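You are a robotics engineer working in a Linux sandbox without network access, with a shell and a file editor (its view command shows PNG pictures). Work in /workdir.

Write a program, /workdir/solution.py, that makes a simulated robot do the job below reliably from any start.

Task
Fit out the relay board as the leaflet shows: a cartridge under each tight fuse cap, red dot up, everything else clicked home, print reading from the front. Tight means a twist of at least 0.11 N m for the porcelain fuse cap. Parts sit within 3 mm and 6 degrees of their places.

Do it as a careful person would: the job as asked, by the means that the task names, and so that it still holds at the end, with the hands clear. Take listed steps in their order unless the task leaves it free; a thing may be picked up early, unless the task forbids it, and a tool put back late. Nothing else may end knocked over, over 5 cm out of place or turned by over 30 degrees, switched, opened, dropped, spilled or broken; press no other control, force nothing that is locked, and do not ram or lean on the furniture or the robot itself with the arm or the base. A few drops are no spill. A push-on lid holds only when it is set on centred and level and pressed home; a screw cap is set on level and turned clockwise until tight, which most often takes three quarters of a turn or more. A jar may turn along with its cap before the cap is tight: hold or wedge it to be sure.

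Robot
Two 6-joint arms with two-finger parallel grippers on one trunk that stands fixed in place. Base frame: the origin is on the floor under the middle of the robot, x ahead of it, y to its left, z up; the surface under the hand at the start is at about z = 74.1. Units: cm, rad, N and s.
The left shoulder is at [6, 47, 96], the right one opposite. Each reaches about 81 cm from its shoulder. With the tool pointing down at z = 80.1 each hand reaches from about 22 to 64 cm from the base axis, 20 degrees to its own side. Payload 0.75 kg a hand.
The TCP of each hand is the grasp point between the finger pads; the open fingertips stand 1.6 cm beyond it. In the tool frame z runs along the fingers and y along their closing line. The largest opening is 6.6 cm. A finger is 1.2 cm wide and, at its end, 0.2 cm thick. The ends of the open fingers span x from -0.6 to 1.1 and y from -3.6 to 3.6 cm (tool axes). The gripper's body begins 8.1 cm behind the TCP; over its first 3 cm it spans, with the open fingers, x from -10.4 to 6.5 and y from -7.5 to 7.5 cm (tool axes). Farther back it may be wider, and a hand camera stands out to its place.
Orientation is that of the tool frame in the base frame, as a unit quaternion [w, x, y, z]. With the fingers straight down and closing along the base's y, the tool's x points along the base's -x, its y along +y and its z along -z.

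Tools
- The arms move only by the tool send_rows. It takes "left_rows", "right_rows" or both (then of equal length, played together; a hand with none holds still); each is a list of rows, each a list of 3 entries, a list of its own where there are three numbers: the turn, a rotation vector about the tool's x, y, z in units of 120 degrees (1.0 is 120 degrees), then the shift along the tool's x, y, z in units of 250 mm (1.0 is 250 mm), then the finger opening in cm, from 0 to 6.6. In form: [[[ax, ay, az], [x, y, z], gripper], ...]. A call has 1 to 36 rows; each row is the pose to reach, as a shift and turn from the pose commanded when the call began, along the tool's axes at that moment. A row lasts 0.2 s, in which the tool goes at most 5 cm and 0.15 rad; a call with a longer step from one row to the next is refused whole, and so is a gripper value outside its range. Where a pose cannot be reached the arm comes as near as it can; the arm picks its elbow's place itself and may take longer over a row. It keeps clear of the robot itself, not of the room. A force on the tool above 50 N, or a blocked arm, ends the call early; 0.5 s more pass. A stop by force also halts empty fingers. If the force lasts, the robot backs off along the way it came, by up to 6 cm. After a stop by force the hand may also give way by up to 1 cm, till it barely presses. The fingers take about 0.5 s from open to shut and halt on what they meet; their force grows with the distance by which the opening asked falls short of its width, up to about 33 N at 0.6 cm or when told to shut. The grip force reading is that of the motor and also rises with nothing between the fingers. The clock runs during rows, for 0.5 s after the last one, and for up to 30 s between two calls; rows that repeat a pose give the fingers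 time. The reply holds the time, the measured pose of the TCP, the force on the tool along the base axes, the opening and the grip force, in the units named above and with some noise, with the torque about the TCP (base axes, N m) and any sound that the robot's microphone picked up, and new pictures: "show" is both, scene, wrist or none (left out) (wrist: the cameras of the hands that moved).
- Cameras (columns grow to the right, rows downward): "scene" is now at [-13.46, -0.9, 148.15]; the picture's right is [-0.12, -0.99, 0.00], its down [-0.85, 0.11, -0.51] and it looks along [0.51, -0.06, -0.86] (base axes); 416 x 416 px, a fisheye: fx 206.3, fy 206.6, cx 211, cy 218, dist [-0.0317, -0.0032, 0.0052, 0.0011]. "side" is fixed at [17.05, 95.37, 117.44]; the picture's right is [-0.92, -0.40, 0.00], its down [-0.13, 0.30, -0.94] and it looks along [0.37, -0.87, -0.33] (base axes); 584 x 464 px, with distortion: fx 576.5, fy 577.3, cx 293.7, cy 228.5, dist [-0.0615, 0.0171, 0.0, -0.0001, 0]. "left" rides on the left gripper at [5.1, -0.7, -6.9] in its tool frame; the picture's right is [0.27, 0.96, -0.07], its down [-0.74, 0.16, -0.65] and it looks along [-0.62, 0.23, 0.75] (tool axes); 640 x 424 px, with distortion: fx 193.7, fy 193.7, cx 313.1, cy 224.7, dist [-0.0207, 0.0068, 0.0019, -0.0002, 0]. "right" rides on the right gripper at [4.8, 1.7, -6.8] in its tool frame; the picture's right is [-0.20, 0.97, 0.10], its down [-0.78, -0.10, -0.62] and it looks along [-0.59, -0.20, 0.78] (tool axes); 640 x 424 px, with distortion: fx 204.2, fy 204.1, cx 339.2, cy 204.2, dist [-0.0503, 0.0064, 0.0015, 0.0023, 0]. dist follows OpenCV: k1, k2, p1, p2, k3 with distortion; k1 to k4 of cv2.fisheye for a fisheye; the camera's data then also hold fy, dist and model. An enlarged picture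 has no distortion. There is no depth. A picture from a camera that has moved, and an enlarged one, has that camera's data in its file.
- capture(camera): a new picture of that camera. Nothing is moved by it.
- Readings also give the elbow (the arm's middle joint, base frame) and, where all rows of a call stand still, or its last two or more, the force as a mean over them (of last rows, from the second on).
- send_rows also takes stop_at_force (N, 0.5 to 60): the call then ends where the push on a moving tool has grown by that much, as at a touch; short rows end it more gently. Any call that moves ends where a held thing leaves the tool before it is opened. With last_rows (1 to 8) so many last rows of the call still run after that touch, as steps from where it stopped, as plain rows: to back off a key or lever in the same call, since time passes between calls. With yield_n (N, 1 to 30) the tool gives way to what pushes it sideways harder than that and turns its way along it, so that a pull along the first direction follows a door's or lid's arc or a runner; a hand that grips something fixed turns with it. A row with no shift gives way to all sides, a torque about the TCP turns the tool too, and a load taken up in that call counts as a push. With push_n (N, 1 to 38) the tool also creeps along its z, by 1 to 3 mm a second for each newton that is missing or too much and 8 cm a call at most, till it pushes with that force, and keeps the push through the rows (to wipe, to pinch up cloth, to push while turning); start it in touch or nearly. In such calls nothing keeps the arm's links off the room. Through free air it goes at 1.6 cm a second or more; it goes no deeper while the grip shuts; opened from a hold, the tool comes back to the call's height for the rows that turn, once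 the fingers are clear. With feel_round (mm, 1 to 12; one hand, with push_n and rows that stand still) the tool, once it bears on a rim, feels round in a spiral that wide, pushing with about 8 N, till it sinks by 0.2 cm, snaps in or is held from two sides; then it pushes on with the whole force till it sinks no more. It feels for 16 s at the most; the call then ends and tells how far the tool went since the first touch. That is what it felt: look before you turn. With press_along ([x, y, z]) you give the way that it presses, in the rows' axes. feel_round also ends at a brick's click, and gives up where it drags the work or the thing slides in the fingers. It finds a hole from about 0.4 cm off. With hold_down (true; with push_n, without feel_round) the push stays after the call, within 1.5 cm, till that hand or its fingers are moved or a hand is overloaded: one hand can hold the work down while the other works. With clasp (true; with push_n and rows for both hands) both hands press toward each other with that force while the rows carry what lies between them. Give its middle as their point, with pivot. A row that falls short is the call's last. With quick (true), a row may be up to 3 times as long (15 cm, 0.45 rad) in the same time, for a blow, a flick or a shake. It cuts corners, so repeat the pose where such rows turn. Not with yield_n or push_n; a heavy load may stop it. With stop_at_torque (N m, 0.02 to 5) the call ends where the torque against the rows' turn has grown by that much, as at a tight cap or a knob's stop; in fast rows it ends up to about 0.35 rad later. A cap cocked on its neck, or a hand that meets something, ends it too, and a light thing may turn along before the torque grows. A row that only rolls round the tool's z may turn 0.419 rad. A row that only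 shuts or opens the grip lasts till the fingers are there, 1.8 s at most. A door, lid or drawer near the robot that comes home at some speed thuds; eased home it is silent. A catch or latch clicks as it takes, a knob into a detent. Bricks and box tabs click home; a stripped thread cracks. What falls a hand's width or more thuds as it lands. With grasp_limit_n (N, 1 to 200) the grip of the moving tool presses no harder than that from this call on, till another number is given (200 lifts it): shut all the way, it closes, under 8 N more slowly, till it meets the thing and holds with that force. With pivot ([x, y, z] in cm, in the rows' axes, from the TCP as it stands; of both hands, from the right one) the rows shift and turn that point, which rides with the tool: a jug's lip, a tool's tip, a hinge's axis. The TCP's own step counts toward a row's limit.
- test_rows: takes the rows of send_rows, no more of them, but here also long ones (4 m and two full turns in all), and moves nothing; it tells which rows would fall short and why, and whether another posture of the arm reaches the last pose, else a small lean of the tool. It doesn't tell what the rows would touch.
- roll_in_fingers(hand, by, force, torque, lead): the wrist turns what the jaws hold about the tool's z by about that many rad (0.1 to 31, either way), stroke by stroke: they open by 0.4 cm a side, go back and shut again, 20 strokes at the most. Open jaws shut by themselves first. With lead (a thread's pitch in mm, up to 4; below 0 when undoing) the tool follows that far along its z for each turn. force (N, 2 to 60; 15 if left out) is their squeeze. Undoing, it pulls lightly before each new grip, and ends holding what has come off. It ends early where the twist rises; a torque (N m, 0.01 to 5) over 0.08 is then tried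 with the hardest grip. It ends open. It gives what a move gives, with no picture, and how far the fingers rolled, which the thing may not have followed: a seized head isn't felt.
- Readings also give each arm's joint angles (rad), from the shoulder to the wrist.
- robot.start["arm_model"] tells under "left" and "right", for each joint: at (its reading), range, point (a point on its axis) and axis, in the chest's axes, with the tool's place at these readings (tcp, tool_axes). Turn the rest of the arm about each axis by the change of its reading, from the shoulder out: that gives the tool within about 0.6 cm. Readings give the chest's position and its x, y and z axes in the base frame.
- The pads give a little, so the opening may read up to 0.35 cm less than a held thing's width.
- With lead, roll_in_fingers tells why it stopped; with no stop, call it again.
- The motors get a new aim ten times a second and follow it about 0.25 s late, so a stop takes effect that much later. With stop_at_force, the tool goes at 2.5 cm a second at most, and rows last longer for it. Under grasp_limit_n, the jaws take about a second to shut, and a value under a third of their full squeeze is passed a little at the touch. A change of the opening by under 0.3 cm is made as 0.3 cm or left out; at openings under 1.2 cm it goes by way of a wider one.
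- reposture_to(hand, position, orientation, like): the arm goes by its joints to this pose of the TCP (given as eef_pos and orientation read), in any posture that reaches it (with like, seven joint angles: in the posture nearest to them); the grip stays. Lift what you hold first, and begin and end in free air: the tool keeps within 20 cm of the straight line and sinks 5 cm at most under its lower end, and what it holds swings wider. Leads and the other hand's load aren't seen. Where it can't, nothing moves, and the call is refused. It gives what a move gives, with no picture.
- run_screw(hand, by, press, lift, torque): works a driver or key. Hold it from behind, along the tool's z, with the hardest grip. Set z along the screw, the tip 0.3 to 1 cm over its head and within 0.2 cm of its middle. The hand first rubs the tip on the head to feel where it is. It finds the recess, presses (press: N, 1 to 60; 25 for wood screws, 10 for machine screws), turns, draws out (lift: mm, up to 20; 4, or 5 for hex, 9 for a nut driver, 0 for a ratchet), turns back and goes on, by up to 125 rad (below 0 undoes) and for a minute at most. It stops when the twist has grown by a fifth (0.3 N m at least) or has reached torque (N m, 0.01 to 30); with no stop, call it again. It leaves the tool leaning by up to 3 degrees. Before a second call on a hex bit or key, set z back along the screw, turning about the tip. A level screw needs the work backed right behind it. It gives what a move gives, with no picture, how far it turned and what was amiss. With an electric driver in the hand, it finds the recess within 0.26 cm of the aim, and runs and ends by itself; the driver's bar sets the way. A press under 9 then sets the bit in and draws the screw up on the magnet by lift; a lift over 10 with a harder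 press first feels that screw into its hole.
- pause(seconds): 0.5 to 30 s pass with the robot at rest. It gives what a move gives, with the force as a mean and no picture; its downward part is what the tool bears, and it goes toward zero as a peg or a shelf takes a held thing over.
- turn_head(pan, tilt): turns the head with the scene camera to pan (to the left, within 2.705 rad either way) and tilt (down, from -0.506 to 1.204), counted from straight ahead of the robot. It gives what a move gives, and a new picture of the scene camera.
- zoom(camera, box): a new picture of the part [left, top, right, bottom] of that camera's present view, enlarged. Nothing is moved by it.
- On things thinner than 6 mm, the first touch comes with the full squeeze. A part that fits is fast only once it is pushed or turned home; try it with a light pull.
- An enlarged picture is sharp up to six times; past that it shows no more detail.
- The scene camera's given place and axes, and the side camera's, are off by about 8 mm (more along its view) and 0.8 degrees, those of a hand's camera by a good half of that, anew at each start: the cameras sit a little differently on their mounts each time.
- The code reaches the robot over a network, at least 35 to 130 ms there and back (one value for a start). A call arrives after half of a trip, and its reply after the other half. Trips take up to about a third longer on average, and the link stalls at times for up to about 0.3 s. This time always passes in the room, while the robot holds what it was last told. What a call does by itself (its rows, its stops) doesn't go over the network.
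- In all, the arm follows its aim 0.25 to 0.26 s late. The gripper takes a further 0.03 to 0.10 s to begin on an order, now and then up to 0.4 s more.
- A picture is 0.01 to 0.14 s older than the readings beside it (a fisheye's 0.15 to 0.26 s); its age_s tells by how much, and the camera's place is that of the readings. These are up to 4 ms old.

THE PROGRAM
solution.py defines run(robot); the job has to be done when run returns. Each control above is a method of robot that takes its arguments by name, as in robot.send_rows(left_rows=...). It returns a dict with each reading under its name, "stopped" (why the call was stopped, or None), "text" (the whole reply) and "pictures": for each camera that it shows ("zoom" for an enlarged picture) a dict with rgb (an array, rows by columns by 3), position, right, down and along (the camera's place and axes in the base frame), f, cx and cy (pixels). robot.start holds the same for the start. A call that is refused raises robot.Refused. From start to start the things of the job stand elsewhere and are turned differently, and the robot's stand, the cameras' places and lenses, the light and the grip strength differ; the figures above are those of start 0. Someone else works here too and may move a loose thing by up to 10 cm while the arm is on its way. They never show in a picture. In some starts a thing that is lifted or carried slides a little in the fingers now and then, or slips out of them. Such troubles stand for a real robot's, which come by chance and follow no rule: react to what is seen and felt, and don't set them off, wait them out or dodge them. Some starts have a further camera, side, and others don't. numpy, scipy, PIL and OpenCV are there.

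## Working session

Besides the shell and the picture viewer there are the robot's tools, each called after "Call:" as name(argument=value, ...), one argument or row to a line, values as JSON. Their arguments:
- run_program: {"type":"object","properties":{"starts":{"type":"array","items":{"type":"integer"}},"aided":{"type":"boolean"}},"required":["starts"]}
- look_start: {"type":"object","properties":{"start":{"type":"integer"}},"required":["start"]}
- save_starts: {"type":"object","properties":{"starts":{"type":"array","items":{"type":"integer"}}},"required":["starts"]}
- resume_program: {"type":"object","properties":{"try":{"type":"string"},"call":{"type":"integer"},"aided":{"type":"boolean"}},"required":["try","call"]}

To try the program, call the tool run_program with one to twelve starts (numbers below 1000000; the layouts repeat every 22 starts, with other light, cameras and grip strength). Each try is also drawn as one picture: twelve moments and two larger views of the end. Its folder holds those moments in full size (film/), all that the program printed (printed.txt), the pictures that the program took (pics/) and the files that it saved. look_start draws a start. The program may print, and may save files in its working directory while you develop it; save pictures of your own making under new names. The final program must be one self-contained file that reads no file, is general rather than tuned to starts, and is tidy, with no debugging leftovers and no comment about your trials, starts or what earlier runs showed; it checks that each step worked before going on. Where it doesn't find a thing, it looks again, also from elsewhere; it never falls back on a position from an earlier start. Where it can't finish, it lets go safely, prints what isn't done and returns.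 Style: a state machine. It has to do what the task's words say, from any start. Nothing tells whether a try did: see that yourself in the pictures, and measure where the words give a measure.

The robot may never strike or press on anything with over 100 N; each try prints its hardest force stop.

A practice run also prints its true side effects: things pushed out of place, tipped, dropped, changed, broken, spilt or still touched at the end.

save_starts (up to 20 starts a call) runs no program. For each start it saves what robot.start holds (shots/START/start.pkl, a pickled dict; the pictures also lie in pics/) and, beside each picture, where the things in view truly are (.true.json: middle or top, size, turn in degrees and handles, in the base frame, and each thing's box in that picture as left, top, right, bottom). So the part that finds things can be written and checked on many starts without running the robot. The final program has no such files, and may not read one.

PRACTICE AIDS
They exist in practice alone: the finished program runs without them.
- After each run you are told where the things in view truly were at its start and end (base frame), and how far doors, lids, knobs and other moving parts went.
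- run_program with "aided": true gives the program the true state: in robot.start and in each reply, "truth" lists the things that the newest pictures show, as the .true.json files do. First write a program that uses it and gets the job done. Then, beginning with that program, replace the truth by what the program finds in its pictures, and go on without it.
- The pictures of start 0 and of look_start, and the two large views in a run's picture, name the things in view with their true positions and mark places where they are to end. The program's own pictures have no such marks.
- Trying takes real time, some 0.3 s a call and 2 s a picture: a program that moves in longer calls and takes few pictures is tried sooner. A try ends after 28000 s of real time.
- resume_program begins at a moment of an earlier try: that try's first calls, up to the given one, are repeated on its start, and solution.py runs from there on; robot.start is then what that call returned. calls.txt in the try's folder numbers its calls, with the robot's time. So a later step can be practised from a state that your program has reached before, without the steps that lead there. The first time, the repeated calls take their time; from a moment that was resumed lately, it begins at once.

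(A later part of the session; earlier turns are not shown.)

```bash
cd /workdir && cat src/h*
```

```text
# --------------------------------------------------------------------------- the job

HEAD_POSES = [(0.1, 0.85), (-0.25, 0.95), (0.45, 0.75)]
# Where a hand looks at the board from: towards its own side, away, up, then yaw and tilt.
VIEWPOINTS = [(8, -14, 16, 0, 10), (-2, -10, 13, 50, 20), (16, 0, 12, 85, 10), (4, 0, 13, 30, 30),
              (8, -16, 12, -35, 0), (2, -12, 13, 0, 45)]
ATTEMPTS, SEARCHES, SETBACKS = 14, 2, 30
FULL_GRIP, TWISTING_GRIPS = 200, (14, 18, 24, 200)
TIGHT = 0.11


class Head:
    """The scene camera."""

    def __init__(self, robot):
        self.robot, self.poses = robot, itertools.cycle(HEAD_POSES)

    def turn(self):
        pan, tilt = next(self.poses)
        self.picture = self.robot.turn_head(pan=pan, tilt=tilt)["pictures"]["scene"]

    def look(self, point, radius):
        picture, seen = self.picture, apply(inv(camera_pose(self.picture)), point)
        middle = unit(seen[:2]) * np.arctan2(norm(seen[:2]), seen[2]) * picture["f"] + (picture["cx"], picture["cy"])
        box = zoom_box(picture, middle, radius * picture["f"] / norm(seen))
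        return View.of(self.robot.zoom(camera="scene", box=box)["pictures"]["zoom"])


class Job:
    """The state machine. A state is a method that returns the next state; a `Setback` leads to `recover`."""

    def __init__(self, robot):
        self.robot, self.bench, self.head = robot, Bench(), Head(robot)
        self.arms = [Arm(robot, name) for name in ("left", "right")]
        self.attempts, self.searches = collections.Counter(), collections.Counter()
        self.arm, self.setbacks = self.arms[0], 0
        self.wanted = self.seat = self.move = self.origin = None
        self.hold = None  # the pose of the part in the tool's axes
        self.correction, self.tries, self.is_fast = np.eye(4), 0, False

    def run(self, state):
        while state:
            try:
                state = state()
            except (Setback, self.robot.Refused) as trouble:
                print("Setback:", trouble)
                state = self.recover

    # ----- shared steps

    def park(self, arm):
        rest = hand_pose((28, 60 * arm.side, 106), 25 * arm.side)
        if norm(arm.error(rest, PAD)[:3]) > 5:
            arm.follow(route(arm, rest, self.bench.obstacles()))

    def travel(self, arm, goal):
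        for other in self.arms:
            if other is not arm:
                self.park(other)
        self.arm = arm
        if self.hold is None:
            arm.follow(route(arm, goal, self.bench.obstacles()))
        else:
            load = apply(self.hold, self.move.part.kind.shape.hull())
            arm.follow(route(arm, goal, self.bench.obstacles(self.move.part), load), 0.55)

    def surroundings(self, part=None):
        return [self.arm.fingers(), *self.bench.scene(part)]

    def look_at(self, point, radius, views=()):
        """Some views of a point, and one more from a hand if one can get there."""
        cost, arm, tool = plan_look(self.arms, point, 18 + radius / 2, self.bench.obstacles(), views)
        if np.isinf(cost):
            return views
        arm.opening = OPEN
        self.travel(arm, tool)
        return [*views, arm.look(point, radius)]

    def examine(self, kind, areas):
        """Looks at some areas from three sides each for a missing part; says whether it is found."""
        bench, matches = self.bench, [(0, None)]
        for points in areas:
            middle, views = np.mean(points, 0), [best_view(bench.tiles, points[0])]
            for _ in range(2):
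                views = self.look_at(middle, norm(points[0] - middle) + SEARCH_RADIUS + kind.shape.radius, views)
            score, place = identify(views, kind, points, [TRUNK, *bench.scene()], bench.table)
            matches.append((score - 0.25 * kind.is_slender, place))
            if matches[-1][0] > CERTAIN:
                break
        score, place = max(matches, key=first)
        if score > LIKELY:
            bench.parts.append(Part(kind, place, is_examined=True))
            bench.map_clutter()
        return score > LIKELY

    def is_holding(self):
        return self.hold is not None and self.arm.opening == 0 and abs(self.arm.width + 0.1 - self.move.grasp.width) < 0.4

    def measure_hold(self):
        """Finds how the part sits in the fingers: as before, or slid down and swung about the pads."""
        arm, part, shape = self.arm, self.move.part, self.move.part.kind.shape
        if not self.is_holding():
            raise Setback(f"the {part.kind.name} is not in the fingers")
        guess, pads = arm.tool @ self.hold, inv(self.hold) @ pose(PAD)
        view, others = arm.look(apply(guess, shape.middle), shape.radius + 1), self.surroundings(part)
        view = view if part.kind.is_slender else view.reduced(2)
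        kept = fit_edges([view], shape, guess, guess, spread(0.03, (0.15, 0.3, 0.3), pads), others, (6, 3))
        doubt = spread((0.4, 0.03, 0.4), (0.3, 8, 0.3), pads)
        fits = [fit_edges([view], shape, guess, guess, doubt, others, (24, 12, 6, 3))]
        if kept[1] < 0.45:
            slides = [shift(z=-drop) @ guess @ pads @ turn(y=swing * DEG) @ inv(pads)
                      for drop, swing in itertools.product((0.1, 0.4, 0.8), (-14, -7, 0, 7, 14))]
            fits += [fit_edges([view], shape, slide, guess, doubt, others, (10, 5, 3)) for slide in slides]
        slid = max(fits, key=second)
        self.fits = kept[1], slid[1]
        part.place, share = slid if slid[1] > kept[1] + 0.12 else kept
        self.hold = inv(arm.tool) @ part.place
        return share

    def measure_board(self):
        """The correction that takes the board to where this hand's camera sees it now."""
        bench, view = self.bench, self.arm.look()
        doubt = spread(0.25, 0.8, inv(bench.board) @ self.arm.tool)
        others = [self.arm.fingers(), *bench.things()]
        place, share = fit_edges([view], bench.board_shape, bench.board, bench.board, doubt, others, (8, 3))
        self.board_share = share
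        return place @ inv(bench.board) if share > 0.35 else np.eye(4)

    def tool_for(self, height):
        """The tool's pose that holds the part this far over its goal."""
        return shift(z=height) @ self.correction @ self.move.goal @ inv(self.hold)

    def height(self):
        """How far the held part is over its goal."""
        return -self.arm.error(self.tool_for(0), self.hold[:3, 3])[2]

    @property
    def entry(self):
        """How far over its goal the part meets its socket."""
        kind = self.move.part.kind
        return (kind.entry - kind.home) * self.bench.scale * (self.move.purpose == "fit")

    @property
    def stiff(self):
        """How far over its goal the part may come to a stand when it is well in its socket."""
        return self.move.part.kind.stiff * self.bench.scale

    def is_in_socket(self):
        miss = self.arm.error(self.tool_for(0), self.hold[:3, 3])
        return self.move.purpose == "fit" and norm(miss[:2]) < 0.5 and -miss[2] < self.stiff + 0.2

    def bring(self, height):
        """Takes the part to a height over its goal; what it has to go sideways, it goes at the higher end."""
        arm, goal, rise = self.arm, self.tool_for(height), height - self.height()
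        corner = shift(z=rise) @ arm.tool if rise > 0 else shift(z=-rise) @ goal
        arm.follow(arm.line(arm.tool, corner) + arm.line(corner, goal), 0.3)
        arm.settle(goal, self.hold[:3, 3], 0.15)

    def open_round(self, tool):
        """Opens the fingers as far from the part as there is room beside it."""
        width, obstacles = self.move.grasp.width, self.bench.obstacles(self.move.part)
        gaps = [(obstacles.clearance(apply(tool, finger_points(round(width + 2 * gap, 1))), gap) + 0.2 * gap, gap)
                for gap in np.linspace(FINGER_ROOM, 1, 5)]
        self.arm.grip(width + 2 * max(gaps)[1])

    def shut(self, force):
        for _ in range(2):
            self.arm.grip(0, grasp_limit_n=force)
            if self.is_holding():
                return
        raise Setback(f"the {self.move.part.kind.name} is not between the fingers")

    def push(self, force):
        self.arm.push(self.tool_for(self.height()), self.hold[:3, 3], force)

    def open_seats(self):
        return [(kind, seat) for kind in self.bench.kinds for seat in self.bench.open_seats(kind)]

    # ----- states

    def wake(self):
        for arm in self.arms:
            arm.find_aim()
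            arm.move(shift(z=max(102 - arm.tool[2, 3], 1)) @ arm.tool)
            self.park(arm)
        return self.find_board

    def find_board(self):
        for _ in HEAD_POSES:
            self.head.turn()
            if self.bench.find_board(self.head.look(self.bench.board[:3, 3], 25)):
                return self.calibrate
        print("Nothing is done: the relay board was not found.")
        return None

    def calibrate(self):
        for arm in self.arms:
            for index, (x, y, z, yaw, tilt) in enumerate(VIEWPOINTS):
                arm.opening = 2.5 if index in (0, 4) else OPEN
                self.travel(arm, self.bench.board @ hand_pose((-x * arm.side, y, z), 90 - yaw * arm.side, tilt))
                if arm.opening < OPEN:
                    self.bench.sight_fingers(arm)
                    arm.grip(OPEN)
                self.bench.sight_board(arm)
        return self.survey

    def survey(self):
        bench = self.bench
        for arm in self.arms:
            self.park(arm)
        views = [self.head.look((x, y, bench.table), 10) for x in (62, 36) for y in (42, 24, 6, -12, -30)]
        bench.anchor(views)
        bench.take_stock(views)
        return self.choose

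    def search(self):
        """Looks for a missing part with the hand cameras: where the bench has changed, then all over it."""
        bench, kind = self.bench, self.wanted
        lost_at = bench.lost_at.get(kind, bench.board[:3, 3])
        if self.examine(kind, sorted(bench.changes(), key=lambda points: norm(points[0] - lost_at))):
            return self.choose
        for cell in sorted((np.r_[cell, bench.table] for cell in CELLS), key=lambda cell: norm(cell - lost_at)):
            views, spots = self.look_at(cell, CELL_RADIUS + 5), [pose(cell) @ rest for rest in kind.rests()]
            matches = bench.find_parts(views, kind, spots, 10, self.surroundings()) if views else []
            if self.examine(kind, [[apply(place, kind.shape.middle)] for score, place in matches[:1] if score > LIKELY]):
                break
        return self.choose

    def choose(self):
        """Plans the next move for the first open seat. A loose part on the board goes before those on the mat."""
        bench = self.bench
        for kind, seat in self.open_seats():
            is_empty = kind.fastening == "thread" and not any(part.seat == seat for part in bench.parts)
            if self.attempts[kind, seat] >= ATTEMPTS or is_empty:
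                continue
            loose = [part for part in bench.parts if part.kind is kind and not part.seat]
            moves = [plan_move(bench, self.arms, part, seat) for part in loose]
            move = cheapest(move for move in moves if move and bench.off_board(move.part.middle) < 0) or cheapest(moves)
            self.wanted, self.seat = kind, seat
            if not move and self.searches[kind] < SEARCHES:
                self.searches[kind] += 1
                return self.search if bench.missing(kind) else self.survey
            clearings = (move for part in loose for move in plan_clearing(bench, self.arms, part) if move)
            if move := move or next(clearings, None):
                self.attempts[kind, seat] += 1
                self.move, self.searches[kind] = move, 0
                return self.inspect
        return self.finish

    def inspect(self):
        """Looks at the part from just before it: it may not be where it was."""
        part, arm, shape = self.move.part, self.move.grasp.arm, self.move.part.kind.shape
        arm.opening = OPEN
        self.travel(arm, self.move.start @ shift(z=-HOVER))
        view, others = arm.look(part.middle, 1.4 * shape.radius + 1.5), self.surroundings(part)
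        if part.is_examined:
            score, place = confirm([view], shape, part.place, others, 0.25)
        else:
            score, place = recognise(view, part.kind, part.place, 2, others)
            if part.kind.is_slender and not part.has_fallen:
                place = slide_to_ends(view, shape, place, others)
            doubt = spread((0.3, 0.3, 0.04), (0.3, 0.3, 3), shape.level(place))
            place, _ = fit_edges([view], shape, place, place, doubt, others, (6, 3))
        if score < (FEEBLE if part.is_examined else CLEAR):
            return self.look_again
        if part.kind.make is cartridge_shape and (inv(place) @ view.camera)[2, 3] > shape.high[2] + 2:
            if redness(view, place, shape) < 0.2:
                place = place @ pose(2 * shape.middle, (np.pi, 0, 0))
        is_as_planned, part.place = part.is_near(place), place
        return self.choose if not is_as_planned else self.drag if self.move.purpose == "drag" else self.take

    def look_again(self):
        """The part is not as it was expected: it may lean or have fallen there, or be elsewhere."""
        part = self.move.part
        self.bench.forget(part)
        return self.choose if self.examine(part.kind, [[part.middle]]) else self.survey

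    def drag(self):
        arm, touch = self.arm, self.move.grasp
        start, end = self.move.start, self.move.goal @ touch.pose
        self.move.part.is_examined = False
        arm.grip(touch.width)
        arm.move(shift(z=1) @ start)
        for place, height in ((start, -0.7), (end, -0.7), (end, 3)):
            arm.move(shift(z=height) @ place, 0.2, free=False)
        return self.survey

    def take(self):
        arm, grasp, tool = self.arm, self.move.grasp, self.move.start
        self.open_round(tool)
        arm.settle(tool @ shift(z=-2.6), PAD, 0.15)
        arm.settle(tool, PAD, 0.08, 0.13)
        self.hold, self.correction, self.tries, arm.sounds = inv(grasp.pose), np.eye(4), 0, ""
        self.origin, self.move.part.is_examined = tool @ self.hold, False
        self.shut(FULL_GRIP)
        missed = inv(arm.tool) @ tool
        self.hold = pose(apply(missed, PAD) * [1, 0, 1], (0, to_vector(missed)[4], 0)) @ inv(grasp.pose @ pose(PAD))
        return self.fasten if self.is_in_socket() else self.carry

    def carry(self):
        self.travel(self.arm, self.tool_for(self.entry + 3))
        self.measure_hold()
        return self.align if self.move.purpose == "fit" else self.set_down

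    def set_down(self):
        self.bring(0.8)
        self.measure_hold()
        self.arm.move(self.tool_for(-0.15), 0.15, free=False)
        self.push(1)
        return self.release

    def put_aside(self):
        """The part cannot be fitted as it is held: it goes to a free spot, to be taken anew."""
        self.bench.mishaps.append(self.move.goal @ self.move.grasp.pose)
        part, kind, obstacles = self.move.part, self.move.part.kind, self.bench.obstacles(self.move.part)
        grasp = dataclasses.replace(self.move.grasp, pose=inv(self.hold))
        spots = [(*rate(grasp, kind, shift(z=0.5) @ spot, obstacles), spot) for spot in free_spots(kind, kind.rests(), obstacles)]
        cost, spin, spot = min([*spots, (25, np.eye(4), self.origin)], key=lambda option: option[0] + 20 * lean_of(option[2]))
        self.move, self.correction = Move(part, grasp, spin, spot @ spin, cost), np.eye(4)
        return self.carry

    def align(self):
        arm, grasp, obstacles = self.arm, self.move.grasp, self.bench.obstacles(self.move.part)
        if self.tries > 2 or np.isinf(strain(arm, arm.within_reach(self.tool_for(0.4), 0.6), grasp.width, obstacles)):
            return self.put_aside
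        self.tries += 1
        self.bring(self.entry + 0.7)
        if self.measure_hold() < 0.25:
            return self.put_aside
        self.correction = self.measure_board()
        arm.settle(self.tool_for(self.entry + 0.55), self.hold[:3, 3])
        return self.insert

    def insert(self):
        self.arm.sounds = ""
        self.arm.move(self.tool_for(self.entry - 0.65), 0.15, free=False)
        if self.height() > self.entry - 0.27:
            self.push(5)
        if self.height() > max(self.entry - 0.27, self.stiff):
            return self.align
        if self.height() > self.stiff + 0.1:
            self.arm.move(self.tool_for(self.stiff - 0.15), 0.15, free=False)
        return self.fasten

    def fasten(self):
        self.is_fast = False
        return self.screw if self.move.part.kind.fastening == "thread" else self.press

    def press(self):
        """Presses harder step by step, and once more when the part is home. One that jams is lifted and set anew."""
        arm, clicks = self.arm, self.move.part.kind.fastening == "click"
        if not clicks:
            arm.move(self.tool_for(-0.15), 0.15, free=False)
        for force in (8, 15, 22, 29, 35):
            was_fast = self.is_fast
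            self.push(force)
            self.is_fast = arm.has_snapped if clicks else self.height() < 0.2
            if was_fast or norm(arm.force) > 41 or force > 8 and not self.is_fast and self.height() > self.stiff:
                break
        self.push(0)
        self.is_fast = arm.has_snapped if clicks else self.is_fast
        return self.align if not self.is_fast else self.release if clicks else self.straighten

    def straighten(self):
        """Pressing draws the hand aside, and a part that is held by friction alone would stay leaning."""
        self.arm.settle(self.tool_for(self.height()), PAD, 0.06, 0.6)
        return self.release

    def screw(self):
        """Turns the cap stroke by stroke, till the fingers slip on it at well over the torque asked for."""
        arm, grasp = self.arm, self.move.grasp
        _, start, end = stroke_range(grasp, self.move.goal, self.bench.obstacles(self.move.part))
        self.push(3)
        if not self.is_in_socket():
            return self.align
        top, lead = self.height(), THREAD_LENGTH * self.bench.scale / (2 * np.pi * THREAD_TURNS)
        yaws, turned, idle, twists = np.linspace(start, end, 16), 0.0, [0.08], []

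        def tool(yaw, angle):
            return shift(z=max(top - lead * angle, 0)) @ self.correction @ self.move.goal @ turn(z=yaw) @ inv(self.hold)

        def sweep(yaws, angles):
            arm.follow([arm.reach(tool(*step)) for step in zip(yaws, angles)], 0.9, free=False)
            return arm.torque[2]

        while len(twists) < 8 and sum(twist > 1.8 * TIGHT for twist in twists) < 2:
            if turned:
                arm.grip(grasp.width + 2.5 * FINGER_ROOM)
                self.hold = inv(grasp.pose)
                sweep(yaws[::-1], np.full(len(yaws), turned))
                arm.settle(tool(start, turned), PAD, 0.15, 0.25)
            self.shut(TWISTING_GRIPS[len(twists) // 2])
            angles = turned + start - yaws
            turned = angles[-1]
            if lead * turned < top and idle[-1] < np.median(idle) + TIGHT:
                idle.append(sweep(yaws, angles))
            else:
                twists.append(max(map(sweep, np.split(yaws, 4), np.split(angles, 4))) - np.median(idle))
        self.twists = np.round(idle, 2), np.round(twists, 2), turned / DEG, top
        self.is_fast = max(twists) > 1.4 * TIGHT
        return self.release

    def release(self):
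        """Opens, takes back what the hand has sprung aside, and draws the fingers off."""
        arm, tool = self.arm, self.arm.tool
        self.move.part.place, self.hold = self.move.goal, None
        self.open_round(tool)
        arm.settle(tool, PAD, 0.15, 0.6)
        arm.move(tool @ shift(z=-HOVER + 1), free=False)
        return self.verify if self.move.purpose == "fit" else self.choose

    def verify(self):
        """Measures the part in its seat, now that the fingers have let go."""
        arm, part, shape = self.arm, self.move.part, self.move.part.kind.shape
        arm.grip(arm.opening + 1.5)
        home = self.measure_board() @ part.place
        view, others = arm.look(part.middle, shape.radius + 1.5), self.surroundings(part)
        view = view if part.kind.is_slender else view.reduced(2)
        fits = [fit_edges([view], shape, guess, guess, spread((0.03, 0.03, 0.2), (0.4, 0.4, 1.5)), others, (8, 4))
                for guess in (home, shift(z=0.35) @ home)]
        place, share = max(fits, key=lambda fit: fit[1] - 0.15 * fit[0][2, 3])
        error = to_vector(inv(home) @ place)
        self.verdict = error * np.repeat([10, 57], 3), share, self.is_fast
        is_fast = self.is_fast and (arm.has_snapped or "pop" not in arm.sounds)
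        if is_fast and share > 0.35 and norm(error[:2]) < 0.25 and error[2] < 0.22 and norm(error[3:]) < 5 * DEG:
            part.seat = self.seat
        else:
            part.place = part.place @ from_vector(error)
        return self.choose

    def recover(self):
        """Gets the hand free, with the part unless that is in its socket, and takes stock."""
        arm, self.setbacks = self.arm, self.setbacks + 1
        if self.setbacks > SETBACKS + 4:
            return self.report
        if self.move and not self.is_holding():
            self.bench.mishaps.append(self.move.start)
        if self.hold is not None and self.is_in_socket():
            self.move.part.place, self.hold = shift(z=self.height()) @ self.move.goal, None
        elif self.hold is not None and not self.is_holding():
            self.bench.forget(self.move.part)
            self.hold = None
        elif self.hold is not None and self.setbacks >= SETBACKS:
            return self.let_go
        if self.hold is None:
            arm.grip(arm.width + 2 * FINGER_ROOM)
        if arm.tool[2, 3] < self.bench.table + 14:
            arm.move(shift(z=4) @ arm.tool, free=False)
        if not arm.aim_known:
            arm.find_aim()
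        return self.put_aside if self.hold is not None else self.survey if self.setbacks < SETBACKS else self.finish

    def let_go(self):
        """Lowers a part that cannot be put anywhere till it touches down; `recover` then opens the fingers."""
        arm, self.hold = self.arm, None
        arm.send(arm.line(arm.tool, shift(z=self.bench.table + 2 - arm.tool[2, 3]) @ arm.tool), stop_at_force=15)
        return self.recover

    def finish(self):
        for arm in self.arms:
            self.park(arm)
        return self.report

    def report(self):
        for kind, seat in self.open_seats():
            print(f"Not done: {kind.name} {sorted(kind.seats).index(seat) + 1} of {len(kind.seats)}.")
        if not self.open_seats():
            print("The relay board is fitted out.")


def run(robot):
    job = Job(robot)
    job.run(job.wake)
```

```bash
cd /workdir && cat src/f* && cat dev/dbg.py && cat tmp/s4.py
```

```text
# --------------------------------------------------------------------------- the bench

@dataclasses.dataclass
class Hold:
    """A place for the pads on a part: their bearing in degrees, their distance, how far off its middle and how high."""
    yaw: float
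    width: float
    along: float
    height: float
    cost: float = 0.0


@dataclasses.dataclass(eq=False)
class Kind:
    """A kind of part. Heights are those of its foot over the board's plate."""
    name: str
    make: object
    seats: list
    entry: float  # where it meets its socket
    home: float  # where it ends
    stiff: float  # how much of the way to there takes force, at the most
    holds: list
    sides: int = 1  # in how many turns about its axis it is the same
    fastening: str = "click"
    shape: Shape = None

    @property
    def is_slender(self):
        return self.shape.radius > 6

    @property
    def is_round(self):
        return self.sides > 4

    def spins(self):
        return [turn(z=2 * np.pi * i / self.sides) for i in range(self.sides)]

    def yaws(self, place, step):
        """The turns about the vertical that make a difference to a part in this pose."""
        return np.arange(0, 360 / (self.sides if abs(place[2, 2]) > 0.99 else 1), step) * DEG

    def attitudes(self):
        """Turns about its middle that leave none of its possible ones more than a few degrees off."""
        ups = unit(lattice((-1, -1, -1), (1, 1, 1), 0.6))
        if self.is_round:
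            ups = ups[(ups[:, 1] == 0) & (ups[:, 0] >= 0)]
        elif self.is_slender:
            ups = unit(ups[(ups[:, 1] >= 0) & (np.abs(ups[:, 0]) < 0.71)] * (0.5, 1, 1))
        tips = [turn(y=-np.arccos(z)) @ turn(z=-np.arctan2(y, x)) @ pose(-self.shape.middle) for x, y, z in ups]
        return [turn(z=yaw) @ tip for tip in tips for yaw in self.yaws(tip, 9 if self.is_slender else 22.5)]

    def rests(self):
        """How it can rest on the table: upright, on a side, on its top."""
        tips = [turn(y=np.pi / 2), turn(y=-np.pi / 2), turn(x=np.pi / 2), turn(x=-np.pi / 2)]
        tips = tips[:1] if self.is_round else tips[3:] if self.is_slender else tips
        tips = [tip @ pose(-self.shape.middle) for tip in (*tips, turn(x=np.pi))]
        return [np.eye(4)] + [shift(z=-apply(tip, self.shape.points)[:, 2].min()) @ tip for tip in tips]


def by_faces(width, depth, *heights, along=(0,), cost=0):
    """Holds on opposite faces of a box, the best first."""
    return [Hold(yaw, depth if yaw % 180 == 0 else width, offset, height, cost + 0.4 * rank)
            for rank, (offset, height) in enumerate(itertools.product(along, heights)) for yaw in (0, 90, 180, 270)]


def by_corners(width, depth, height):
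    """Holds on opposite upright edges of a box, for a seat that no hand reaches squarely."""
    skew = np.arctan2(depth, width) / DEG
    return [Hold(yaw + side * skew, np.hypot(width, depth), 0, height, 1.0) for yaw in (90, 270) for side in (-1, 1)]


def kit():
    """The kinds of parts in the leaflet's order."""
    relay_holds, cover_holds = by_faces(2.09, 2.69, 3.1), by_faces(14.2, 3.09, 1.25, along=(0, -1.5, 1.5))[::4]
    return [
        Kind("fuse cartridge", cartridge_shape, FUSE_SEATS[::-1], 1.9, 0.8, 1.3, [Hold(0, 2.1, 0, 4.2)], 24, "friction"),
        Kind("fuse cap", cap_shape, FUSE_SEATS[::-1], 5.8, 2.3, THREAD_LENGTH, [Hold(0, 3.36, 0, 2.9)], 24, "thread"),
        Kind("contact block", contact_block_shape, [CONTACTOR_SEAT], 6.9, 6.2, 0.4,
             by_faces(4.37, 4.5, 1.6, 2.3, 3.0) + by_corners(4.38, 1.93, 3.55)),
        Kind("timer", timer_shape, TIMER_SEATS, 2.1, 1.0, 0.65,
             by_faces(3.96, 4.96, 4.9, 4.0) + by_faces(3.96, 4.96, 5.1, along=(-1.3,), cost=3.2)),
        Kind("blue relay", lambda: relay_shape(BLUE), RELAY_SEATS[::3], 1.9, 1.0, 0.6, relay_holds),
        Kind("orange relay", lambda: relay_shape(ORANGE), RELAY_SEATS[1:3], 1.9, 1.0, 0.6, relay_holds),
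        Kind("duct cover", cover_shape, COVER_SEATS, 3.4, 1.95, 0.22, cover_holds, 2),
        Kind("green terminal block", lambda: terminal_shape(4, GREEN), TERMINAL_SEATS[:1], 1.4, 0.4, 0.6,
             by_faces(4.04, 1.78, 2.3)),
        Kind("orange terminal block", lambda: terminal_shape(3, ORANGE), TERMINAL_SEATS[1:], 1.4, 0.4, 0.6,
             by_faces(3.04, 1.78, 2.3)),
    ]


@dataclasses.dataclass(eq=False)
class Part:
    kind: Kind
    place: np.ndarray
    seat: tuple = None
    is_examined: bool = False  # seen from several sides since it last moved

    @property
    def thing(self):
        return self.kind.shape, self.place

    @property
    def middle(self):
        return apply(self.place, self.kind.shape.middle)

    @property
    def has_fallen(self):
        return lean_of(self.place) > 25 * DEG

    def is_near(self, place):
        change = to_vector(inv(self.place) @ place)
        return norm(change[:3]) < 0.8 and norm(change[3:]) < 7 * DEG


# Scores of a match, which go up to 2.
FEEBLE, LIKELY, CERTAIN, CLEAR = 0.8, 1.0, 1.22, 1.3
SEARCH_RADIUS = 3.3
CELLS, CELL_RADIUS = list(itertools.product(range(27, 80, 14), range(-33, 55, 14))), 10


def recognise(view, kind, place, reach, others):
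    """Looks for a part near a pose, at any turn about the vertical: the score and pose of the best match."""
    shape = kind.shape
    density = min(view.focal / norm((place - view.camera)[:3, 3]), 45 / shape.radius)
    yaws = kind.yaws(place, 7.5 if kind.is_slender else 15)

    def match(guess, reaches):
        near = view.towards(apply(guess, shape.middle), density, shape.radius + 1.5)
        doubt = spread((0.5, 0.5, 0.01), (0.1, 0.1, 10 if len(yaws) > 1 else 0.1), shape.level(guess))
        fit, share = fit_edges([near], shape, guess, guess, doubt, others, reaches)
        return share + locate(view, shape, fit, 0.3, [0], others, density)[0][0], fit

    sectors = np.array_split(yaws - yaws[len(yaws) // 2], 4 if yaws[-1] > np.pi else 1)
    matches = [match(locate(view, shape, place, reach, sector, others, 0.6 * density)[0][1], (4, 2)) for sector in sectors]
    return max(match(place, (8, 4, 2)), *matches, key=first)


def identify(views, kind, points, others, table):
    """Looks for a part in any attitude, with its middle near one of some points, in views from several sides."""
    def weighed(score, place):
        return score + 0.25 * min(solids.clearance(apply(place, core), 0.0) + 0.1, 0), place

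    def leads(matches, count):
        places = []
        for _, place in sorted(matches, key=first, reverse=True):
            if len(places) < count and all(norm((place - other) / (0.7, 0.7, 0.7, shape.radius / 2)) > 1 for other in places):
                places.append(place)
        return places

    shape, middle, solids = kind.shape, np.mean(points, 0), Obstacles(others, table)
    grid = middle + np.mgrid[-9:9:0.3, -9:9:0.3, -6:6:0.3].reshape(3, -1).T
    points = grid[(norm(grid[:, None] - points, axis=2).min(1) < SEARCH_RADIUS) & (grid[:, 2] > table)]
    core, radius = shape.hull(0.7), norm(points - middle, axis=1).max() + shape.radius + 0.5
    nears = [close_up(view, middle, 18 / shape.radius ** 0.8, radius, others) for view in views]
    nears, matches = [(near, hidden, near.pixels(points[None])) for near, hidden in nears], []
    for attitude in kind.attitudes():
        scores = sum(sample(likeness_map(near, shape, pose(middle) @ attitude, hidden, ()), pixels)[0]
                     for near, hidden, pixels in nears) / len(nears)
        matches.append(weighed(2 * scores.max(), pose(points[scores.argmax()]) @ attitude))
    matches = [weighed(*confirm(views, shape, place, others)) for place in leads(matches, 40)]
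    steps = [pose(shape.middle, 0.25 * axis) @ pose(-shape.middle) for axis in (np.zeros(3), *np.eye(3), *-np.eye(3))]
    steps += [shift(along) for along in np.arange(-3, 3.1, 0.75) if kind.is_slender]
    matches += [weighed(*confirm(views, shape, place @ step, others)) for place in leads(matches, 3) for step in steps]
    return max(matches, key=first)


def confirm(views, shape, guess, others, freedom=1.0):
    """Fits a shape to views from any sides: its mean score in them, and its pose."""
    middle, axes = apply(guess, shape.middle), shape.level(guess)
    densities = [min(view.focal / norm(middle - view.camera[:3, 3]), 45 / shape.radius) for view in views]
    nears = [view.towards(middle, density, shape.radius + 1.5) for view, density in zip(views, densities)]
    place, _ = fit_edges(nears, shape, guess, guess, spread(0.5 * freedom, 12 * freedom ** 2, axes), others, (8, 5, 3))
    scores = [fit_edges([near], shape, place, place, spread(0.1, 1, axes), others, (3,))[1]
              + locate(view, shape, place, 0.3, [0], others, density)[0][0] for view, near, density in zip(views, nears, densities)]
    return (np.mean(scores) + np.median(scores)) / 2, place


def redness(view, place, shape):
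    """How red the middle of a part's top is."""
    red, green, _ = np.log(sample(view.rgb, view.pixels(apply(place, disc(0.2, shape.high[2])))[None])[0].T + 12)
    return (red - green).max()


def covered(view, things):
    """The pixels on and closely around some things."""
    return cv2.dilate((Drawing(view, things).owner >= 0).view(np.uint8), np.ones((5, 5))) > 0


class Obstacles:
    """The table, some things' blocks, and the poses of the tool at which something has gone wrong."""

    def __init__(self, things, table, mishaps=()):
        solids = np.concatenate([shape.solids for shape, _ in things])
        places = np.array([place @ pose(solid[:3]) for shape, place in things for solid in shape.solids])
        self.table, self.axes, self.middles = table, places[:, :3, :3], places[:, None, :3, 3]
        self.halves, self.radii, self.mishaps = solids[:, None, 3:6], solids[:, None, 6], mishaps

    def distances(self, points, which=np.s_[:]):
        gaps = np.abs((points - self.middles[which]) @ self.axes[which]) - self.halves[which]
        x, y = gaps[..., 0] + self.radii[which], gaps[..., 1] + self.radii[which]
        return outside(outside(x, y) - self.radii[which], gaps[..., 2])

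    def clearance(self, points, enough=3.0):
        """The least distance from any of the points to anything, up to `enough`."""
        middle = points.mean(0, keepdims=True)
        near = self.distances(middle)[:, 0] < norm(points - middle, axis=1).max() + enough
        return min(self.distances(points, near).min(initial=enough), points[:, 2].min() - self.table)


def outside(a, b):
    """The distance to a corner's region, from the distances to its two sides; below 0 inside it."""
    return np.where((a > 0) & (b > 0), np.sqrt(a * a + b * b), np.maximum(a, b))


class Bench:
    """What is known of the board and the parts."""

    def __init__(self):
        self.kinds, self.parts, self.board_sightings, self.finger_sightings = kit(), [], [], []
        self.board = pose((51, 5, 75.3), (0, 0, -np.pi / 2))
        self.tiles = self.map = self.bare_map = None  # the scene camera's pictures: the last, joined, and without parts
        self.clutter, self.mishaps, self.lost_at = [], [], {}
        self.resize(1.0)

    def resize(self, scale):
        self.scale, self.board_shape = scale, board_shape().finish(scale)
        for kind in self.kinds:
            kind.shape = kind.make().finish(scale)

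    @property
    def table(self):
        return self.board[2, 3] - PLATE_HEIGHT * self.scale

    def on_board(self, seat, height):
        return self.board @ shift(*np.r_[seat, height] * self.scale)

    def off_board(self, point):
        """How far a point lies outside the board's plate."""
        return (np.abs(apply(inv(self.board), point))[..., :2] - np.multiply(PLATE_SIZE, self.scale / 2)).max(-1)

    def things(self, without=None):
        return [part.thing for part in self.parts if part is not without]

    def scene(self, without=None):
        return [(self.board_shape, self.board), *self.things(without)]

    def find_board(self, view):
        """Searches a wide picture of the bench for the board; says whether it is there."""
        outward = self.board[:3, 3] - view.camera[:3, 3]
        matches = [locate(view, self.board_shape, shift(*outward * farther) @ self.board, 18,
                          np.arange(-16, 17, 4) * DEG, density=2)[0] for farther in (-0.06, 0, 0.06)]
        guess, doubt = max(matches, key=first)[1], spread(4, (1, 1, 5))
        place = match_patches(view, self.board_shape, guess, guess, doubt, (), 14, 12)
        place, share = fit_edges([view], self.board_shape, place, guess, doubt, reaches=(4, 2))
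        if share < 0.4:
            return False
        outward = place[:3, 3] - view.camera[:3, 3]
        nearer = (self.board[2, 3] - view.camera[2, 3]) / outward[2]
        self.board = pose(view.camera[:3, 3] + nearer * outward, (0, 0, yaw_of(place)))
        self.resize(self.scale * nearer)
        return True

    def sight_fingers(self, arm):
        """Measures where a hand camera really sits, by the fingers that it shows."""
        view, (shape, tool) = arm.look(arm.tool[:3, 3], 5), arm.fingers()
        doubt = spread((0.4, 0.4, 0.7), 0.3, arm.eye)
        place, share = max((fit_edges([view], shape, shift(*view.camera[:3, 2] * farther) @ tool, tool, doubt,
                                      reaches=(30, 20, 10, 4)) for farther in (-1, 0, 1)), key=second)
        if share > 0.35:
            self.finger_sightings.append((arm, apply(inv(tool @ arm.eye) @ place, PAD)))
            arm.eye = shift(*(PAD - apply(inv(tool) @ place, PAD))) @ arm.eye
        return share > 0.35

    def sight_board(self, arm):
        """Measures the board with a hand camera, and with it the errors of that arm."""
        view, shape, place, others = arm.look(), self.board_shape, self.board, [arm.fingers()]
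        doubt = spread(1.5, 4, inv(place) @ view.camera)
        for half, reach in ((14, 20), (10, 6)):
            place = match_patches(view.reduced(2), shape, place, self.board, doubt, others, half, reach)
        place, share = fit_edges([view], shape, place, self.board, doubt, others, (6, 3))
        if share > 0.45:
            seen = inv(arm.tool @ arm.eye) @ place
            seen[:3, 3] /= self.scale
            self.board_sightings.append((arm, arm.joints, seen))
            self.calibrate()
        return share > 0.45

    def calibrate(self):
        """Fits the board's pose and size, and each arm's joint offsets, camera mount and lean, to all sightings."""
        arms = list(dict.fromkeys(arm for arm, _, _ in self.board_sightings))
        usual = np.r_[np.array([0.4, 0.4, 0.4, 3, 3, 3]) * DEG, 0.35, 0.35, 0.6, np.full(5, 0.4 * DEG)]
        former = np.r_[self.board[:3, 3], yaw_of(self.board), self.scale]

        def softened(miss):
            return miss / (1 + miss @ miss / 12) ** 0.25

        def misfit(values):
            self.board = pose(values[:3], (0, 0, values[3]))
            misses = [(values[:5] - former) / (2, 2, 0.7, 2 * DEG, 0.03)]
< truncated lines 304-307 >
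...sses.append(errors / usual)
            for arm, joints, seen in self.board_sightings:
                expected = inv(arm.forward(joints) @ arm.eye) @ self.board
                expected[:3, 3] /= values[4]
                misses.append(softened(to_vector(seen @ inv(expected)) / np.repeat([0.04, 0.12 * DEG], 3)))
            misses += [softened((apply(arm.eye, seen) - PAD) / 0.03) for arm, seen in self.finger_sightings]
            return np.concatenate(misses)

        start = [np.r_[arm.offsets, to_vector(inv(arm.told_eye) @ arm.eye), to_vector(arm.lean)[3:5]] for arm in arms]
        values = least_squares(misfit, np.concatenate([former, *start]), x_scale="jac", max_nfev=12).x
        misfit(values)
        self.resize(values[4])

    def find_parts(self, views, kind, spots, leads, others):
        """Searches the cells around some poses for parts of one kind, following so many leads: the matches, the best first."""
        def is_new(place):
            return all(norm((place - other)[:3, 3]) > 2.5 or norm((place - other)[2]) > 0.5 for other in places)

        shape, matches, places = kind.shape, [], []
        step, density = (12, 2.5) if kind.is_slender else (20, 4.5)
        for spot in spots:
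            view = best_view(views, spot[:3, 3])
            if view.inside(view.pixels(spot[:3, 3]), -60):
                matches += locate(view, shape, spot, CELL_RADIUS, kind.yaws(spot, step), others, density, 2 + leads // 5)
        for _, place in sorted(matches, key=first, reverse=True):
            if len(places) < leads and is_new(place) and self.has_room(kind, place):
                places.append(place)
        return sorted((recognise(best_view(views, place[:3, 3]), kind, place, 0.6 * shape.radius, others)
                       for place in places), key=first, reverse=True)

    def has_room(self, kind, place):
        return Obstacles(self.scene(), self.table).clearance(apply(place, kind.shape.hull(0.7))) > -0.2 and all(
            norm(apply(place, kind.shape.middle) - part.middle) > 1.5 for part in self.parts)

    def forget(self, part):
        self.lost_at[part.kind] = part.middle
        self.parts.remove(part)

    def take_stock(self, views):
        """Forgets the parts that are no longer at their place on the mat, and finds those that stand on it."""
        self.tiles = views
        for part in [part for part in self.parts if self.off_board(part.middle) > 0 and not part.is_examined]:
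            score, place = recognise(best_view(views, part.middle), part.kind, part.place, 1.5, self.scene(part))
            if score < CERTAIN - 0.14 * part.is_near(place):
                self.forget(part)
            elif not part.is_near(place):
                part.place = place
        spots = [shift(x, y, self.table) for x, y in CELLS if self.off_board((x, y, self.table)) > -7]
        for leads, kind in itertools.product((8, 30), self.kinds):
            for score, place in self.find_parts(views, kind, spots, leads, self.things()) if self.missing(kind) else ():
                if score > CERTAIN and self.missing(kind) and self.has_room(kind, place):
                    self.parts.append(Part(kind, place))
        self.map = view = from_above(views, self.table)
        if not self.bare_map:
            bare = cv2.inpaint(view.rgb.astype(np.uint8), covered(view, self.things()).view(np.uint8), 3, cv2.INPAINT_TELEA)
            self.bare_map = View(bare, view.focal, view.centre, view.camera)
        self.map_clutter()

    def changes(self):
        """Where the bench looks otherwise than it should: for each patch, the points at which a part may lie."""
        change = np.log(self.map.rgb + 12) - np.log(self.bare_map.rgb + 12)
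        change -= np.median(change, (0, 1))
        differs = (norm(np.diff(change), axis=2) > 0.22) | (np.abs(change.mean(2)) > 0.35)
        differs &= self.map.off_mat() & ~covered(self.map, [TRUNK, *self.things()])
        patches = cv2.dilate(cv2.erode(differs.view(np.uint8), np.ones((3, 3))), np.ones((7, 7)))
        _, _, sizes, middles = cv2.connectedComponentsWithStats(patches)
        for index in 1 + np.argsort(-sizes[1:, cv2.CC_STAT_AREA])[:5]:
            points = [self.map.onto(middles[index], (0, 0, self.table + height)) for height in (1.5, 3.3, 5.1, 6.9)]
            yield [point for point in points if point is points[0] or self.off_board(point) < 2]

    def open_seats(self, kind):
        return [seat for seat in kind.seats if not any(part.kind is kind and part.seat == seat for part in self.parts)]

    def missing(self, kind):
        return len(kind.seats) - sum(part.kind is kind for part in self.parts)

    def map_clutter(self):
        """Puts blocks where anything else stands on the mat. What reaches far back is a leaflet, which leans."""
        view, loose = self.map, [part.thing for part in self.parts if not part.seat]
        known = covered(view, [TRUNK, (self.board_shape, self.board), *loose])
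        foreign = (view.off_mat() & self.bare_map.off_mat() & ~known).astype(np.float32)
        foreign = cv2.morphologyEx(foreign, cv2.MORPH_OPEN, cv2.getStructuringElement(cv2.MORPH_ELLIPSE, (11, 11)))
        x, y, z = view.camera[:3, 3]
        distances, self.clutter = np.arange(36, 120, 0.25), []
        for bearing in np.arange(-50, 54, 1.4) * DEG:
            ray = pose((x, y, self.table), (0, 0, bearing))
            taken = sample(foreign, view.pixels(apply(ray, np.outer(distances, (1, 0, 0))))[None])[0] > 0.5
            for near, far in distances[np.diff(np.r_[False, taken[:-1], False])].reshape(-1, 2):
                if far - near > 7 and apply(ray, (near, 0, 0))[0] > self.board[0, 3] + 12:
                    self.clutter.append((block(4, 2, 30), ray @ shift(near) @ turn(y=20 * DEG) @ shift(2)))
                elif far - near > 2.2:
                    depth, height = 0.6 * (far - near), min(0.6 * (z - self.table) * (1 - near / far), 6)
                    self.clutter.append((block(depth, 1.6, height), ray @ shift(near + depth / 2)))

    def obstacles(self, without=None):
        return Obstacles([TRUNK, *self.clutter, *self.scene(without)], self.table, self.mishaps)

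    def anchor(self, views):
        """Corrects the given pose of pictures from one viewpoint by where they show the board."""
        central = best_view(views, self.board[:3, 3])
        doubt = spread(1.5, 1.2, inv(self.board) @ central.camera)
        place = match_patches(central.reduced(2), self.board_shape, self.board, self.board, doubt, self.things(), 14, 24)
        place = match_patches(central, self.board_shape, place, self.board, doubt, self.things(), 14, 8)
        place, _ = fit_edges(views, self.board_shape, place, self.board, doubt, self.things(), (4, 2))
        for view in views:
            view.camera = self.board @ inv(place) @ view.camera
# ---- dev layer
import pickle,time,re,traceback
np.set_printoptions(precision=2,suppress=True,linewidth=170)
LIMIT=3600;LOG=[];SNAP=[];_t0=time.time()
def log(*a):
    LOG.append(' '.join(('%.2f'%x if isinstance(x,(float,np.floating)) else str(x)) for x in a));open('log.txt','a').write(LOG[-1]+'\n')
def v6(T): return '['+' '.join('%.1f'%x for x in to_vector(T)*np.repeat([10,1/DEG],3))+']'
class Spy:
    def __init__(s,r): s.r=r;s.start=r.start;s.Refused=r.Refused;s.n=0;s.truth=r.start.get('truth');s.clock=0;s.last=None
    def __getattr__(s,k):
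        def f(**kw):
            o=getattr(s.r,k)(**kw);s.n+=1;s.clock=o.get('clock',s.clock);s.last=o
            if o.get('truth'): s.truth=o['truth']
            x=[l for l in o['text'].split('\n') if l.strip() and not re.match(r'(clock|left_|right_|chest|head pan|\w+ joints allow|stops so far)',l)]
            if x and k not in('zoom','turn_head'): log('   #%d %s:'%(s.n,k),' | '.join(x)[:300])
            return o
        return f
def _run(self,state):
    while state:
        m=self.move;log('#%d t%.0f r%.0f %s'%(self.robot.n,self.robot.clock,time.time()-_t0,state.__name__),*((m.part.kind.name,m.purpose,m.grasp.arm.name,'cost',m.cost,'tilt %.0f'%(np.arcsin(-m.grasp.pose[2,0])/DEG),m.part.place[:2,3]) if state.__name__=='inspect' else ()))
        STATES[self.robot.n]=dump(self,state)
        if time.time()-_t0>LIMIT: log('TIME LIMIT');break
        try: state=state()
        except (Setback,self.robot.Refused) as e: log('SETBACK',e);state=self.recover
        except Exception: log(traceback.format_exc());print(LOG[-1]);break
    pickle.dump(SNAP,open('snap.pkl','wb'));pickle.dump(STATES,open('states.pkl','wb'))
Job.run=_run
def pack(v): return (cv2.imencode('.jpg',v.rgb.astype(np.uint8),[1,97])[1],v.focal,v.centre,v.camera)
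def wrapm(cls,name):
    def d(f):
        old=getattr(cls,name)
        def g(self,*a,**k): return f(self,lambda:old(self,*a,**k),*a)
        g.__name__=name;setattr(cls,name,g)
    return d
@wrapm(Arm,'look')
def _(s,go,*a):
    v=go();j=JOB[0];b=j.bench
    SNAP.append(dict(n=s.robot.n,view=pack(v),tool=s.tool,width=s.width,board=b.board,scale=b.scale,hold=j.hold,cur=b.parts.index(j.move.part) if j.move and j.move.part in b.parts else None,parts=[(b.kinds.index(p.kind),p.place,p.seat) for p in b.parts],truth=s.robot.truth));return v
@wrapm(Job,'survey')
def _(s,go):
    r=go();b=s.bench;STATES[-1]=pack(b.bare_map);log(' missing',[(k.name,b.missing(k)) for k in b.kinds if b.missing(k)])
    SNAP.append(dict(n=s.robot.n,tiles=[pack(v) for v in b.tiles],board=b.board,scale=b.scale,parts=[(b.kinds.index(p.kind),p.place,p.seat) for p in b.parts]));return r
@wrapm(Job,'calibrate')
def _(s,go):
    r=go();b=s.bench;log(' board',to_vector(b.board)*[1,1,1,0,0,1/DEG],'%.3f'%b.scale,len(b.board_sightings),len(b.finger_sightings))
    for a in s.arms: log(' ',a.offsets/DEG,v6(inv(a.told_eye)@a.eye),to_vector(a.lean)[3:5]/DEG,[(apply(a.eye,x)-PAD).round(2) for q,x in b.finger_sightings if q is a])
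    return r
@wrapm(Job,'measure_hold')
def _(s,go):
    h=s.hold;r=go();log('  hold',v6(inv(h)@s.hold),*s.fits,'w',s.arm.width,s.move.grasp.width);return r
@wrapm(Job,'measure_board')
def _(s,go):
    r=go();log('  board',v6(inv(s.move.goal)@r@s.move.goal),s.board_share);return r
@wrapm(Job,'bring')
def _(s,go,h):
    go();log('  bring',h,'at',s.height(),s.arm.error(s.tool_for(0),s.hold[:3,3])[:2]*10,'F',s.arm.force)
@wrapm(Arm,'push')
def _(s,go,T,tip,f):
    go();j=JOB[0];log('  push',f,'h',j.height() if j.hold is not None else s.tool[2,3],s.error(T,tip)*np.repeat([10,1/DEG],3),'F',s.force)
@wrapm(Job,'verify')
def _(s,go):
    r=go();log('  VERDICT',s.move.part.kind.name,'ok' if s.move.part.seat else 'BAD',*s.verdict);return r
@wrapm(Job,'screw')
def _(s,go):
    r=go();log('  TWIST',*s.twists);return r
_rec=recognise
def recognise(v,k,P,reach,o):
    r=_rec(v,k,P,reach,o)
    if reach==2: log('  seen',r[0],v6(inv(P)@r[1]),'lean %.0f'%(lean_of(r[1])/DEG))
    return r
_con=confirm
def confirm(v,sh,P,o,f=1.):
    r=_con(v,sh,P,o,f)
    if f<1: log('  seen',r[0],v6(inv(P)@r[1]),'sure, lean %.0f'%(lean_of(r[1])/DEG))
    return r
_id=identify
def identify(V,k,p,*a):
    r=_id(V,k,p,*a);j=JOB[0];b=j.bench;log('  ident',r[0],k.name,np.mean(p,0),apply(r[1],k.shape.middle),'lean %.0f'%(lean_of(r[1])/DEG))
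    SNAP.append(dict(n=j.robot.n,tiles=[pack(v) for v in V],fingers=0,points=p,point=np.mean(p,0),kind=b.kinds.index(k),t=None,found=r,board=b.board,scale=b.scale,parts=[(b.kinds.index(q.kind),q.place,q.seat) for q in b.parts]));return r
_red=redness
def redness(*a):
    r=_red(*a);log('  red',r);return r
JOB=[];STATES={};RESUME=None
def enc(j,x):
    if isinstance(x,Arm): return ('@arm',j.arms.index(x))
    if isinstance(x,Kind): return ('@kind',j.bench.kinds.index(x))
    if isinstance(x,Part) and x in j.bench.parts: return ('@part',j.bench.parts.index(x))
    if dataclasses.is_dataclass(x): return ('@data',type(x).__name__,enc(j,vars(x)))
    if isinstance(x,dict): return type(x)({enc(j,k):enc(j,v) for k,v in x.items()})
    if isinstance(x,(list,tuple,set)): return type(x)(enc(j,v) for v in x)
    return x
def dec(j,x):
    if isinstance(x,tuple) and x and isinstance(x[0],str) and x[0][:1]=='@':
        return globals()[x[1]](**dec(j,x[2])) if x[0]=='@data' else {'@arm':j.arms,'@kind':j.bench.kinds,'@part':j.bench.parts}[x[0]][x[1]]
    if isinstance(x,dict): return type(x)({dec(j,k):dec(j,v) for k,v in x.items()})
    if isinstance(x,(list,tuple,set)): return type(x)(dec(j,v) for v in x)
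    return x
def dump(j,state):
    f=lambda o,skip:enc(j,{k:v for k,v in vars(o).items() if k not in skip.split()})
    return pickle.dumps(dict(state=state.__name__,parts=[f(p,'') for p in j.bench.parts],job=f(j,'robot bench head arms views first_views'),arms=[f(a,'robot lens sounds') for a in j.arms],bench=f(j.bench,'kinds parts board_shape first_map bare_map map clutter tiles'),clutter=[(tuple(s.high-s.low),P) for s,P in j.bench.clutter]))
def restore(j,data,first):
    d=pickle.loads(data);j.bench.parts=[Part(**dec(j,p)) for p in d['parts']]
    for o,x in zip([j,j.bench,*j.arms],[d['job'],d['bench'],*d['arms']]): vars(o).update(dec(j,x))
    j.bench.resize(j.bench.scale);j.bench.clutter=[(block(*s),P) for s,P in d.get('clutter',())]
    if first: j.bench.map=j.bench.bare_map=View(cv2.imdecode(first[0],1),*first[1:]);STATES[-1]=first
    return getattr(j,d['state'],j.choose)
def run(robot):
    robot=Spy(robot)
    if RESUME: robot.start=dict(robot.start,pictures={n:robot.capture(camera=n)['pictures'][n] for n in('left','right')})
    j=Job(robot);JOB.append(j);state=j.wake
    if RESUME:
        j.robot.n+=RESUME[0];state=restore(j,*pickle.loads(RESUME[1]));j.head.turn();j.bench.tiles=[j.head.look((x,y,j.bench.table),10) for x in(62,36) for y in(42,24,6,-12,-30)] if state!=j.survey else None
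    j.run(state)
"""offline survey (NEW=1) + whole plan for runs"""
import sys;sys.path.insert(0,'dev')
from lib import *
for run in sys.argv[1:]:
    S=module('h');d=[d for d in snaps(run,S) if hasattr(d,'tiles')][0]
    S,j=job_at(run,d.n);b=j.bench;V=[S.View(cv2.imdecode(v[0],1),*v[1:]) for v in d.tiles];b.parts=[] if os.environ.get('NEW') else b.parts;b.bare_map=None;t=time.time()
    b.take_stock(V)
    print(run,'%.0fs'%(time.time()-t),'missing',[k.name for k in b.kinds if b.missing(k)],end='');t=time.time();out=[]
    if os.environ.get("NOPLAN"): print(flush=True);continue
    for k,seat in j.open_seats():
        for i in range(5):
            ms=[S.plan_move(b,j.arms,p,seat) for p in b.parts if p.kind is k and not p.seat]
            ms=[m for m in ms if m]
            if not ms: out.append("NONE");break
            m=min(ms,key=lambda m:m.cost);out.append('%s%s%.1f'%(k.name.split()[-1][:3]+':' if i==0 else '',m.purpose[0],m.cost));m.part.place=m.goal if m.purpose!='drag' else S.shift(*(m.goal@m.grasp.pose-m.part.place@m.grasp.pose)[:2,3])@m.part.place
            if m.purpose=='drag': out.append('(%.1f,t%.0f)'%(m.grasp.pose[1,3],180-S.lean_of(m.grasp.pose)/S.DEG))
            if m.purpose=='fit': m.part.seat=seat;break
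    print('   %.0fs'%(time.time()-t),*out,flush=True)
```

```bash
cd /workdir && cp -r src tmp/src_028 && ls runs | tail -30 && (NEW=1 timeout 550 python tmp/s4.py 027_start13 027_start14 027_start15 > tmp/o1.txt 2>&1 & NEW=1 timeout 550 python tmp/s4.py 027_start18 027_start20 027_start21 > tmp/o2.txt 2>&1; wait; cat tmp/o1.txt tmp/o2.txt)
```

```text
023_start7
024_start14
025_start22
025_start23
025_start24
025_start25
025_start26
025_start28
025_start29
025_start30
026_start19
026_start24
026_start25
026_start28
026_start31
026_start32
026_start33
026_start34
027_start10
027_start11
027_start12
027_start13
027_start14
027_start15
027_start16
027_start17
027_start18
027_start19
027_start20
027_start21
027_start13 23s missing []   14s car:f2.6 car:f2.1 car:f1.7 cap:f4.9 cap:f3.8 cap:f2.9 blo:s5.5 f2.3 tim:f5.2 tim:s3.2 f0.2 rel:f0.5 rel:f1.1 rel:f0.5 rel:f2.2 cov:s8.3 f1.3 cov:d19.1 (-1.9,t44) f3.3 blo:f1.4 blo:f2.2
027_start14 25s missing []   10s car:f2.6 car:f2.1 car:f1.8 cap:f5.8 cap:f4.3 cap:f3.9 blo:s5.9 f2.6 tim:f3.0 tim:f0.1 rel:f0.4 rel:f1.1 rel:f0.4 rel:f0.6 cov:s7.7 f1.2 cov:d12.3 (-2.5,t28) f2.2 blo:f1.2 blo:f1.9
027_start15 24s missing []   17s car:f2.7 car:f2.2 car:f2.1 cap:f4.7 cap:f3.6 cap:f3.2 blo:s5.2 f2.0 tim:s8.5 f5.5 tim:f0.6 rel:f0.6 rel:f1.0 rel:f0.6 rel:s3.6 f0.6 cov:s9.5 f1.4 cov:d34.3 (0.4,t42) f7.8 blo:f1.2 blo:f1.3
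027_start18 33s missing []   10s car:f2.2 car:f1.8 car:f1.4 cap:f7.8 cap:f5.2 cap:f4.5 blo:s6.1 f3.0 tim:f2.6 tim:f0.1 rel:f0.2 rel:f1.4 rel:f0.2 rel:f0.4 cov:s6.0 f0.9 cov:d13.8 (-2.4,t36) f2.0 blo:f0.9 blo:f1.5
027_start20 25s missing []   8s car:f3.7 car:f2.4 car:f2.0 cap:f11.8 cap:f6.8 cap:f6.1 blo:f2.8 tim:f1.3 tim:f0.0 rel:f0.2 rel:s4.0 f1.0 rel:f0.5 rel:f1.7 cov:f3.1 cov:f3.9 blo:f1.0 blo:f2.7
027_start21 25s missing []   15s car:f2.5 car:f2.0 car:f1.6 cap:f4.8 cap:f3.7 cap:f3.0 blo:s5.4 f2.0 tim:s7.4 f4.4 tim:f1.2 rel:f0.5 rel:f0.9 rel:f0.5 rel:f0.5 cov:d11.1 (-2.7,t20) s7.5 f1.3 cov:d17.2 (-1.9,t42) f6.0 blo:f1.1 blo:f1.2
```

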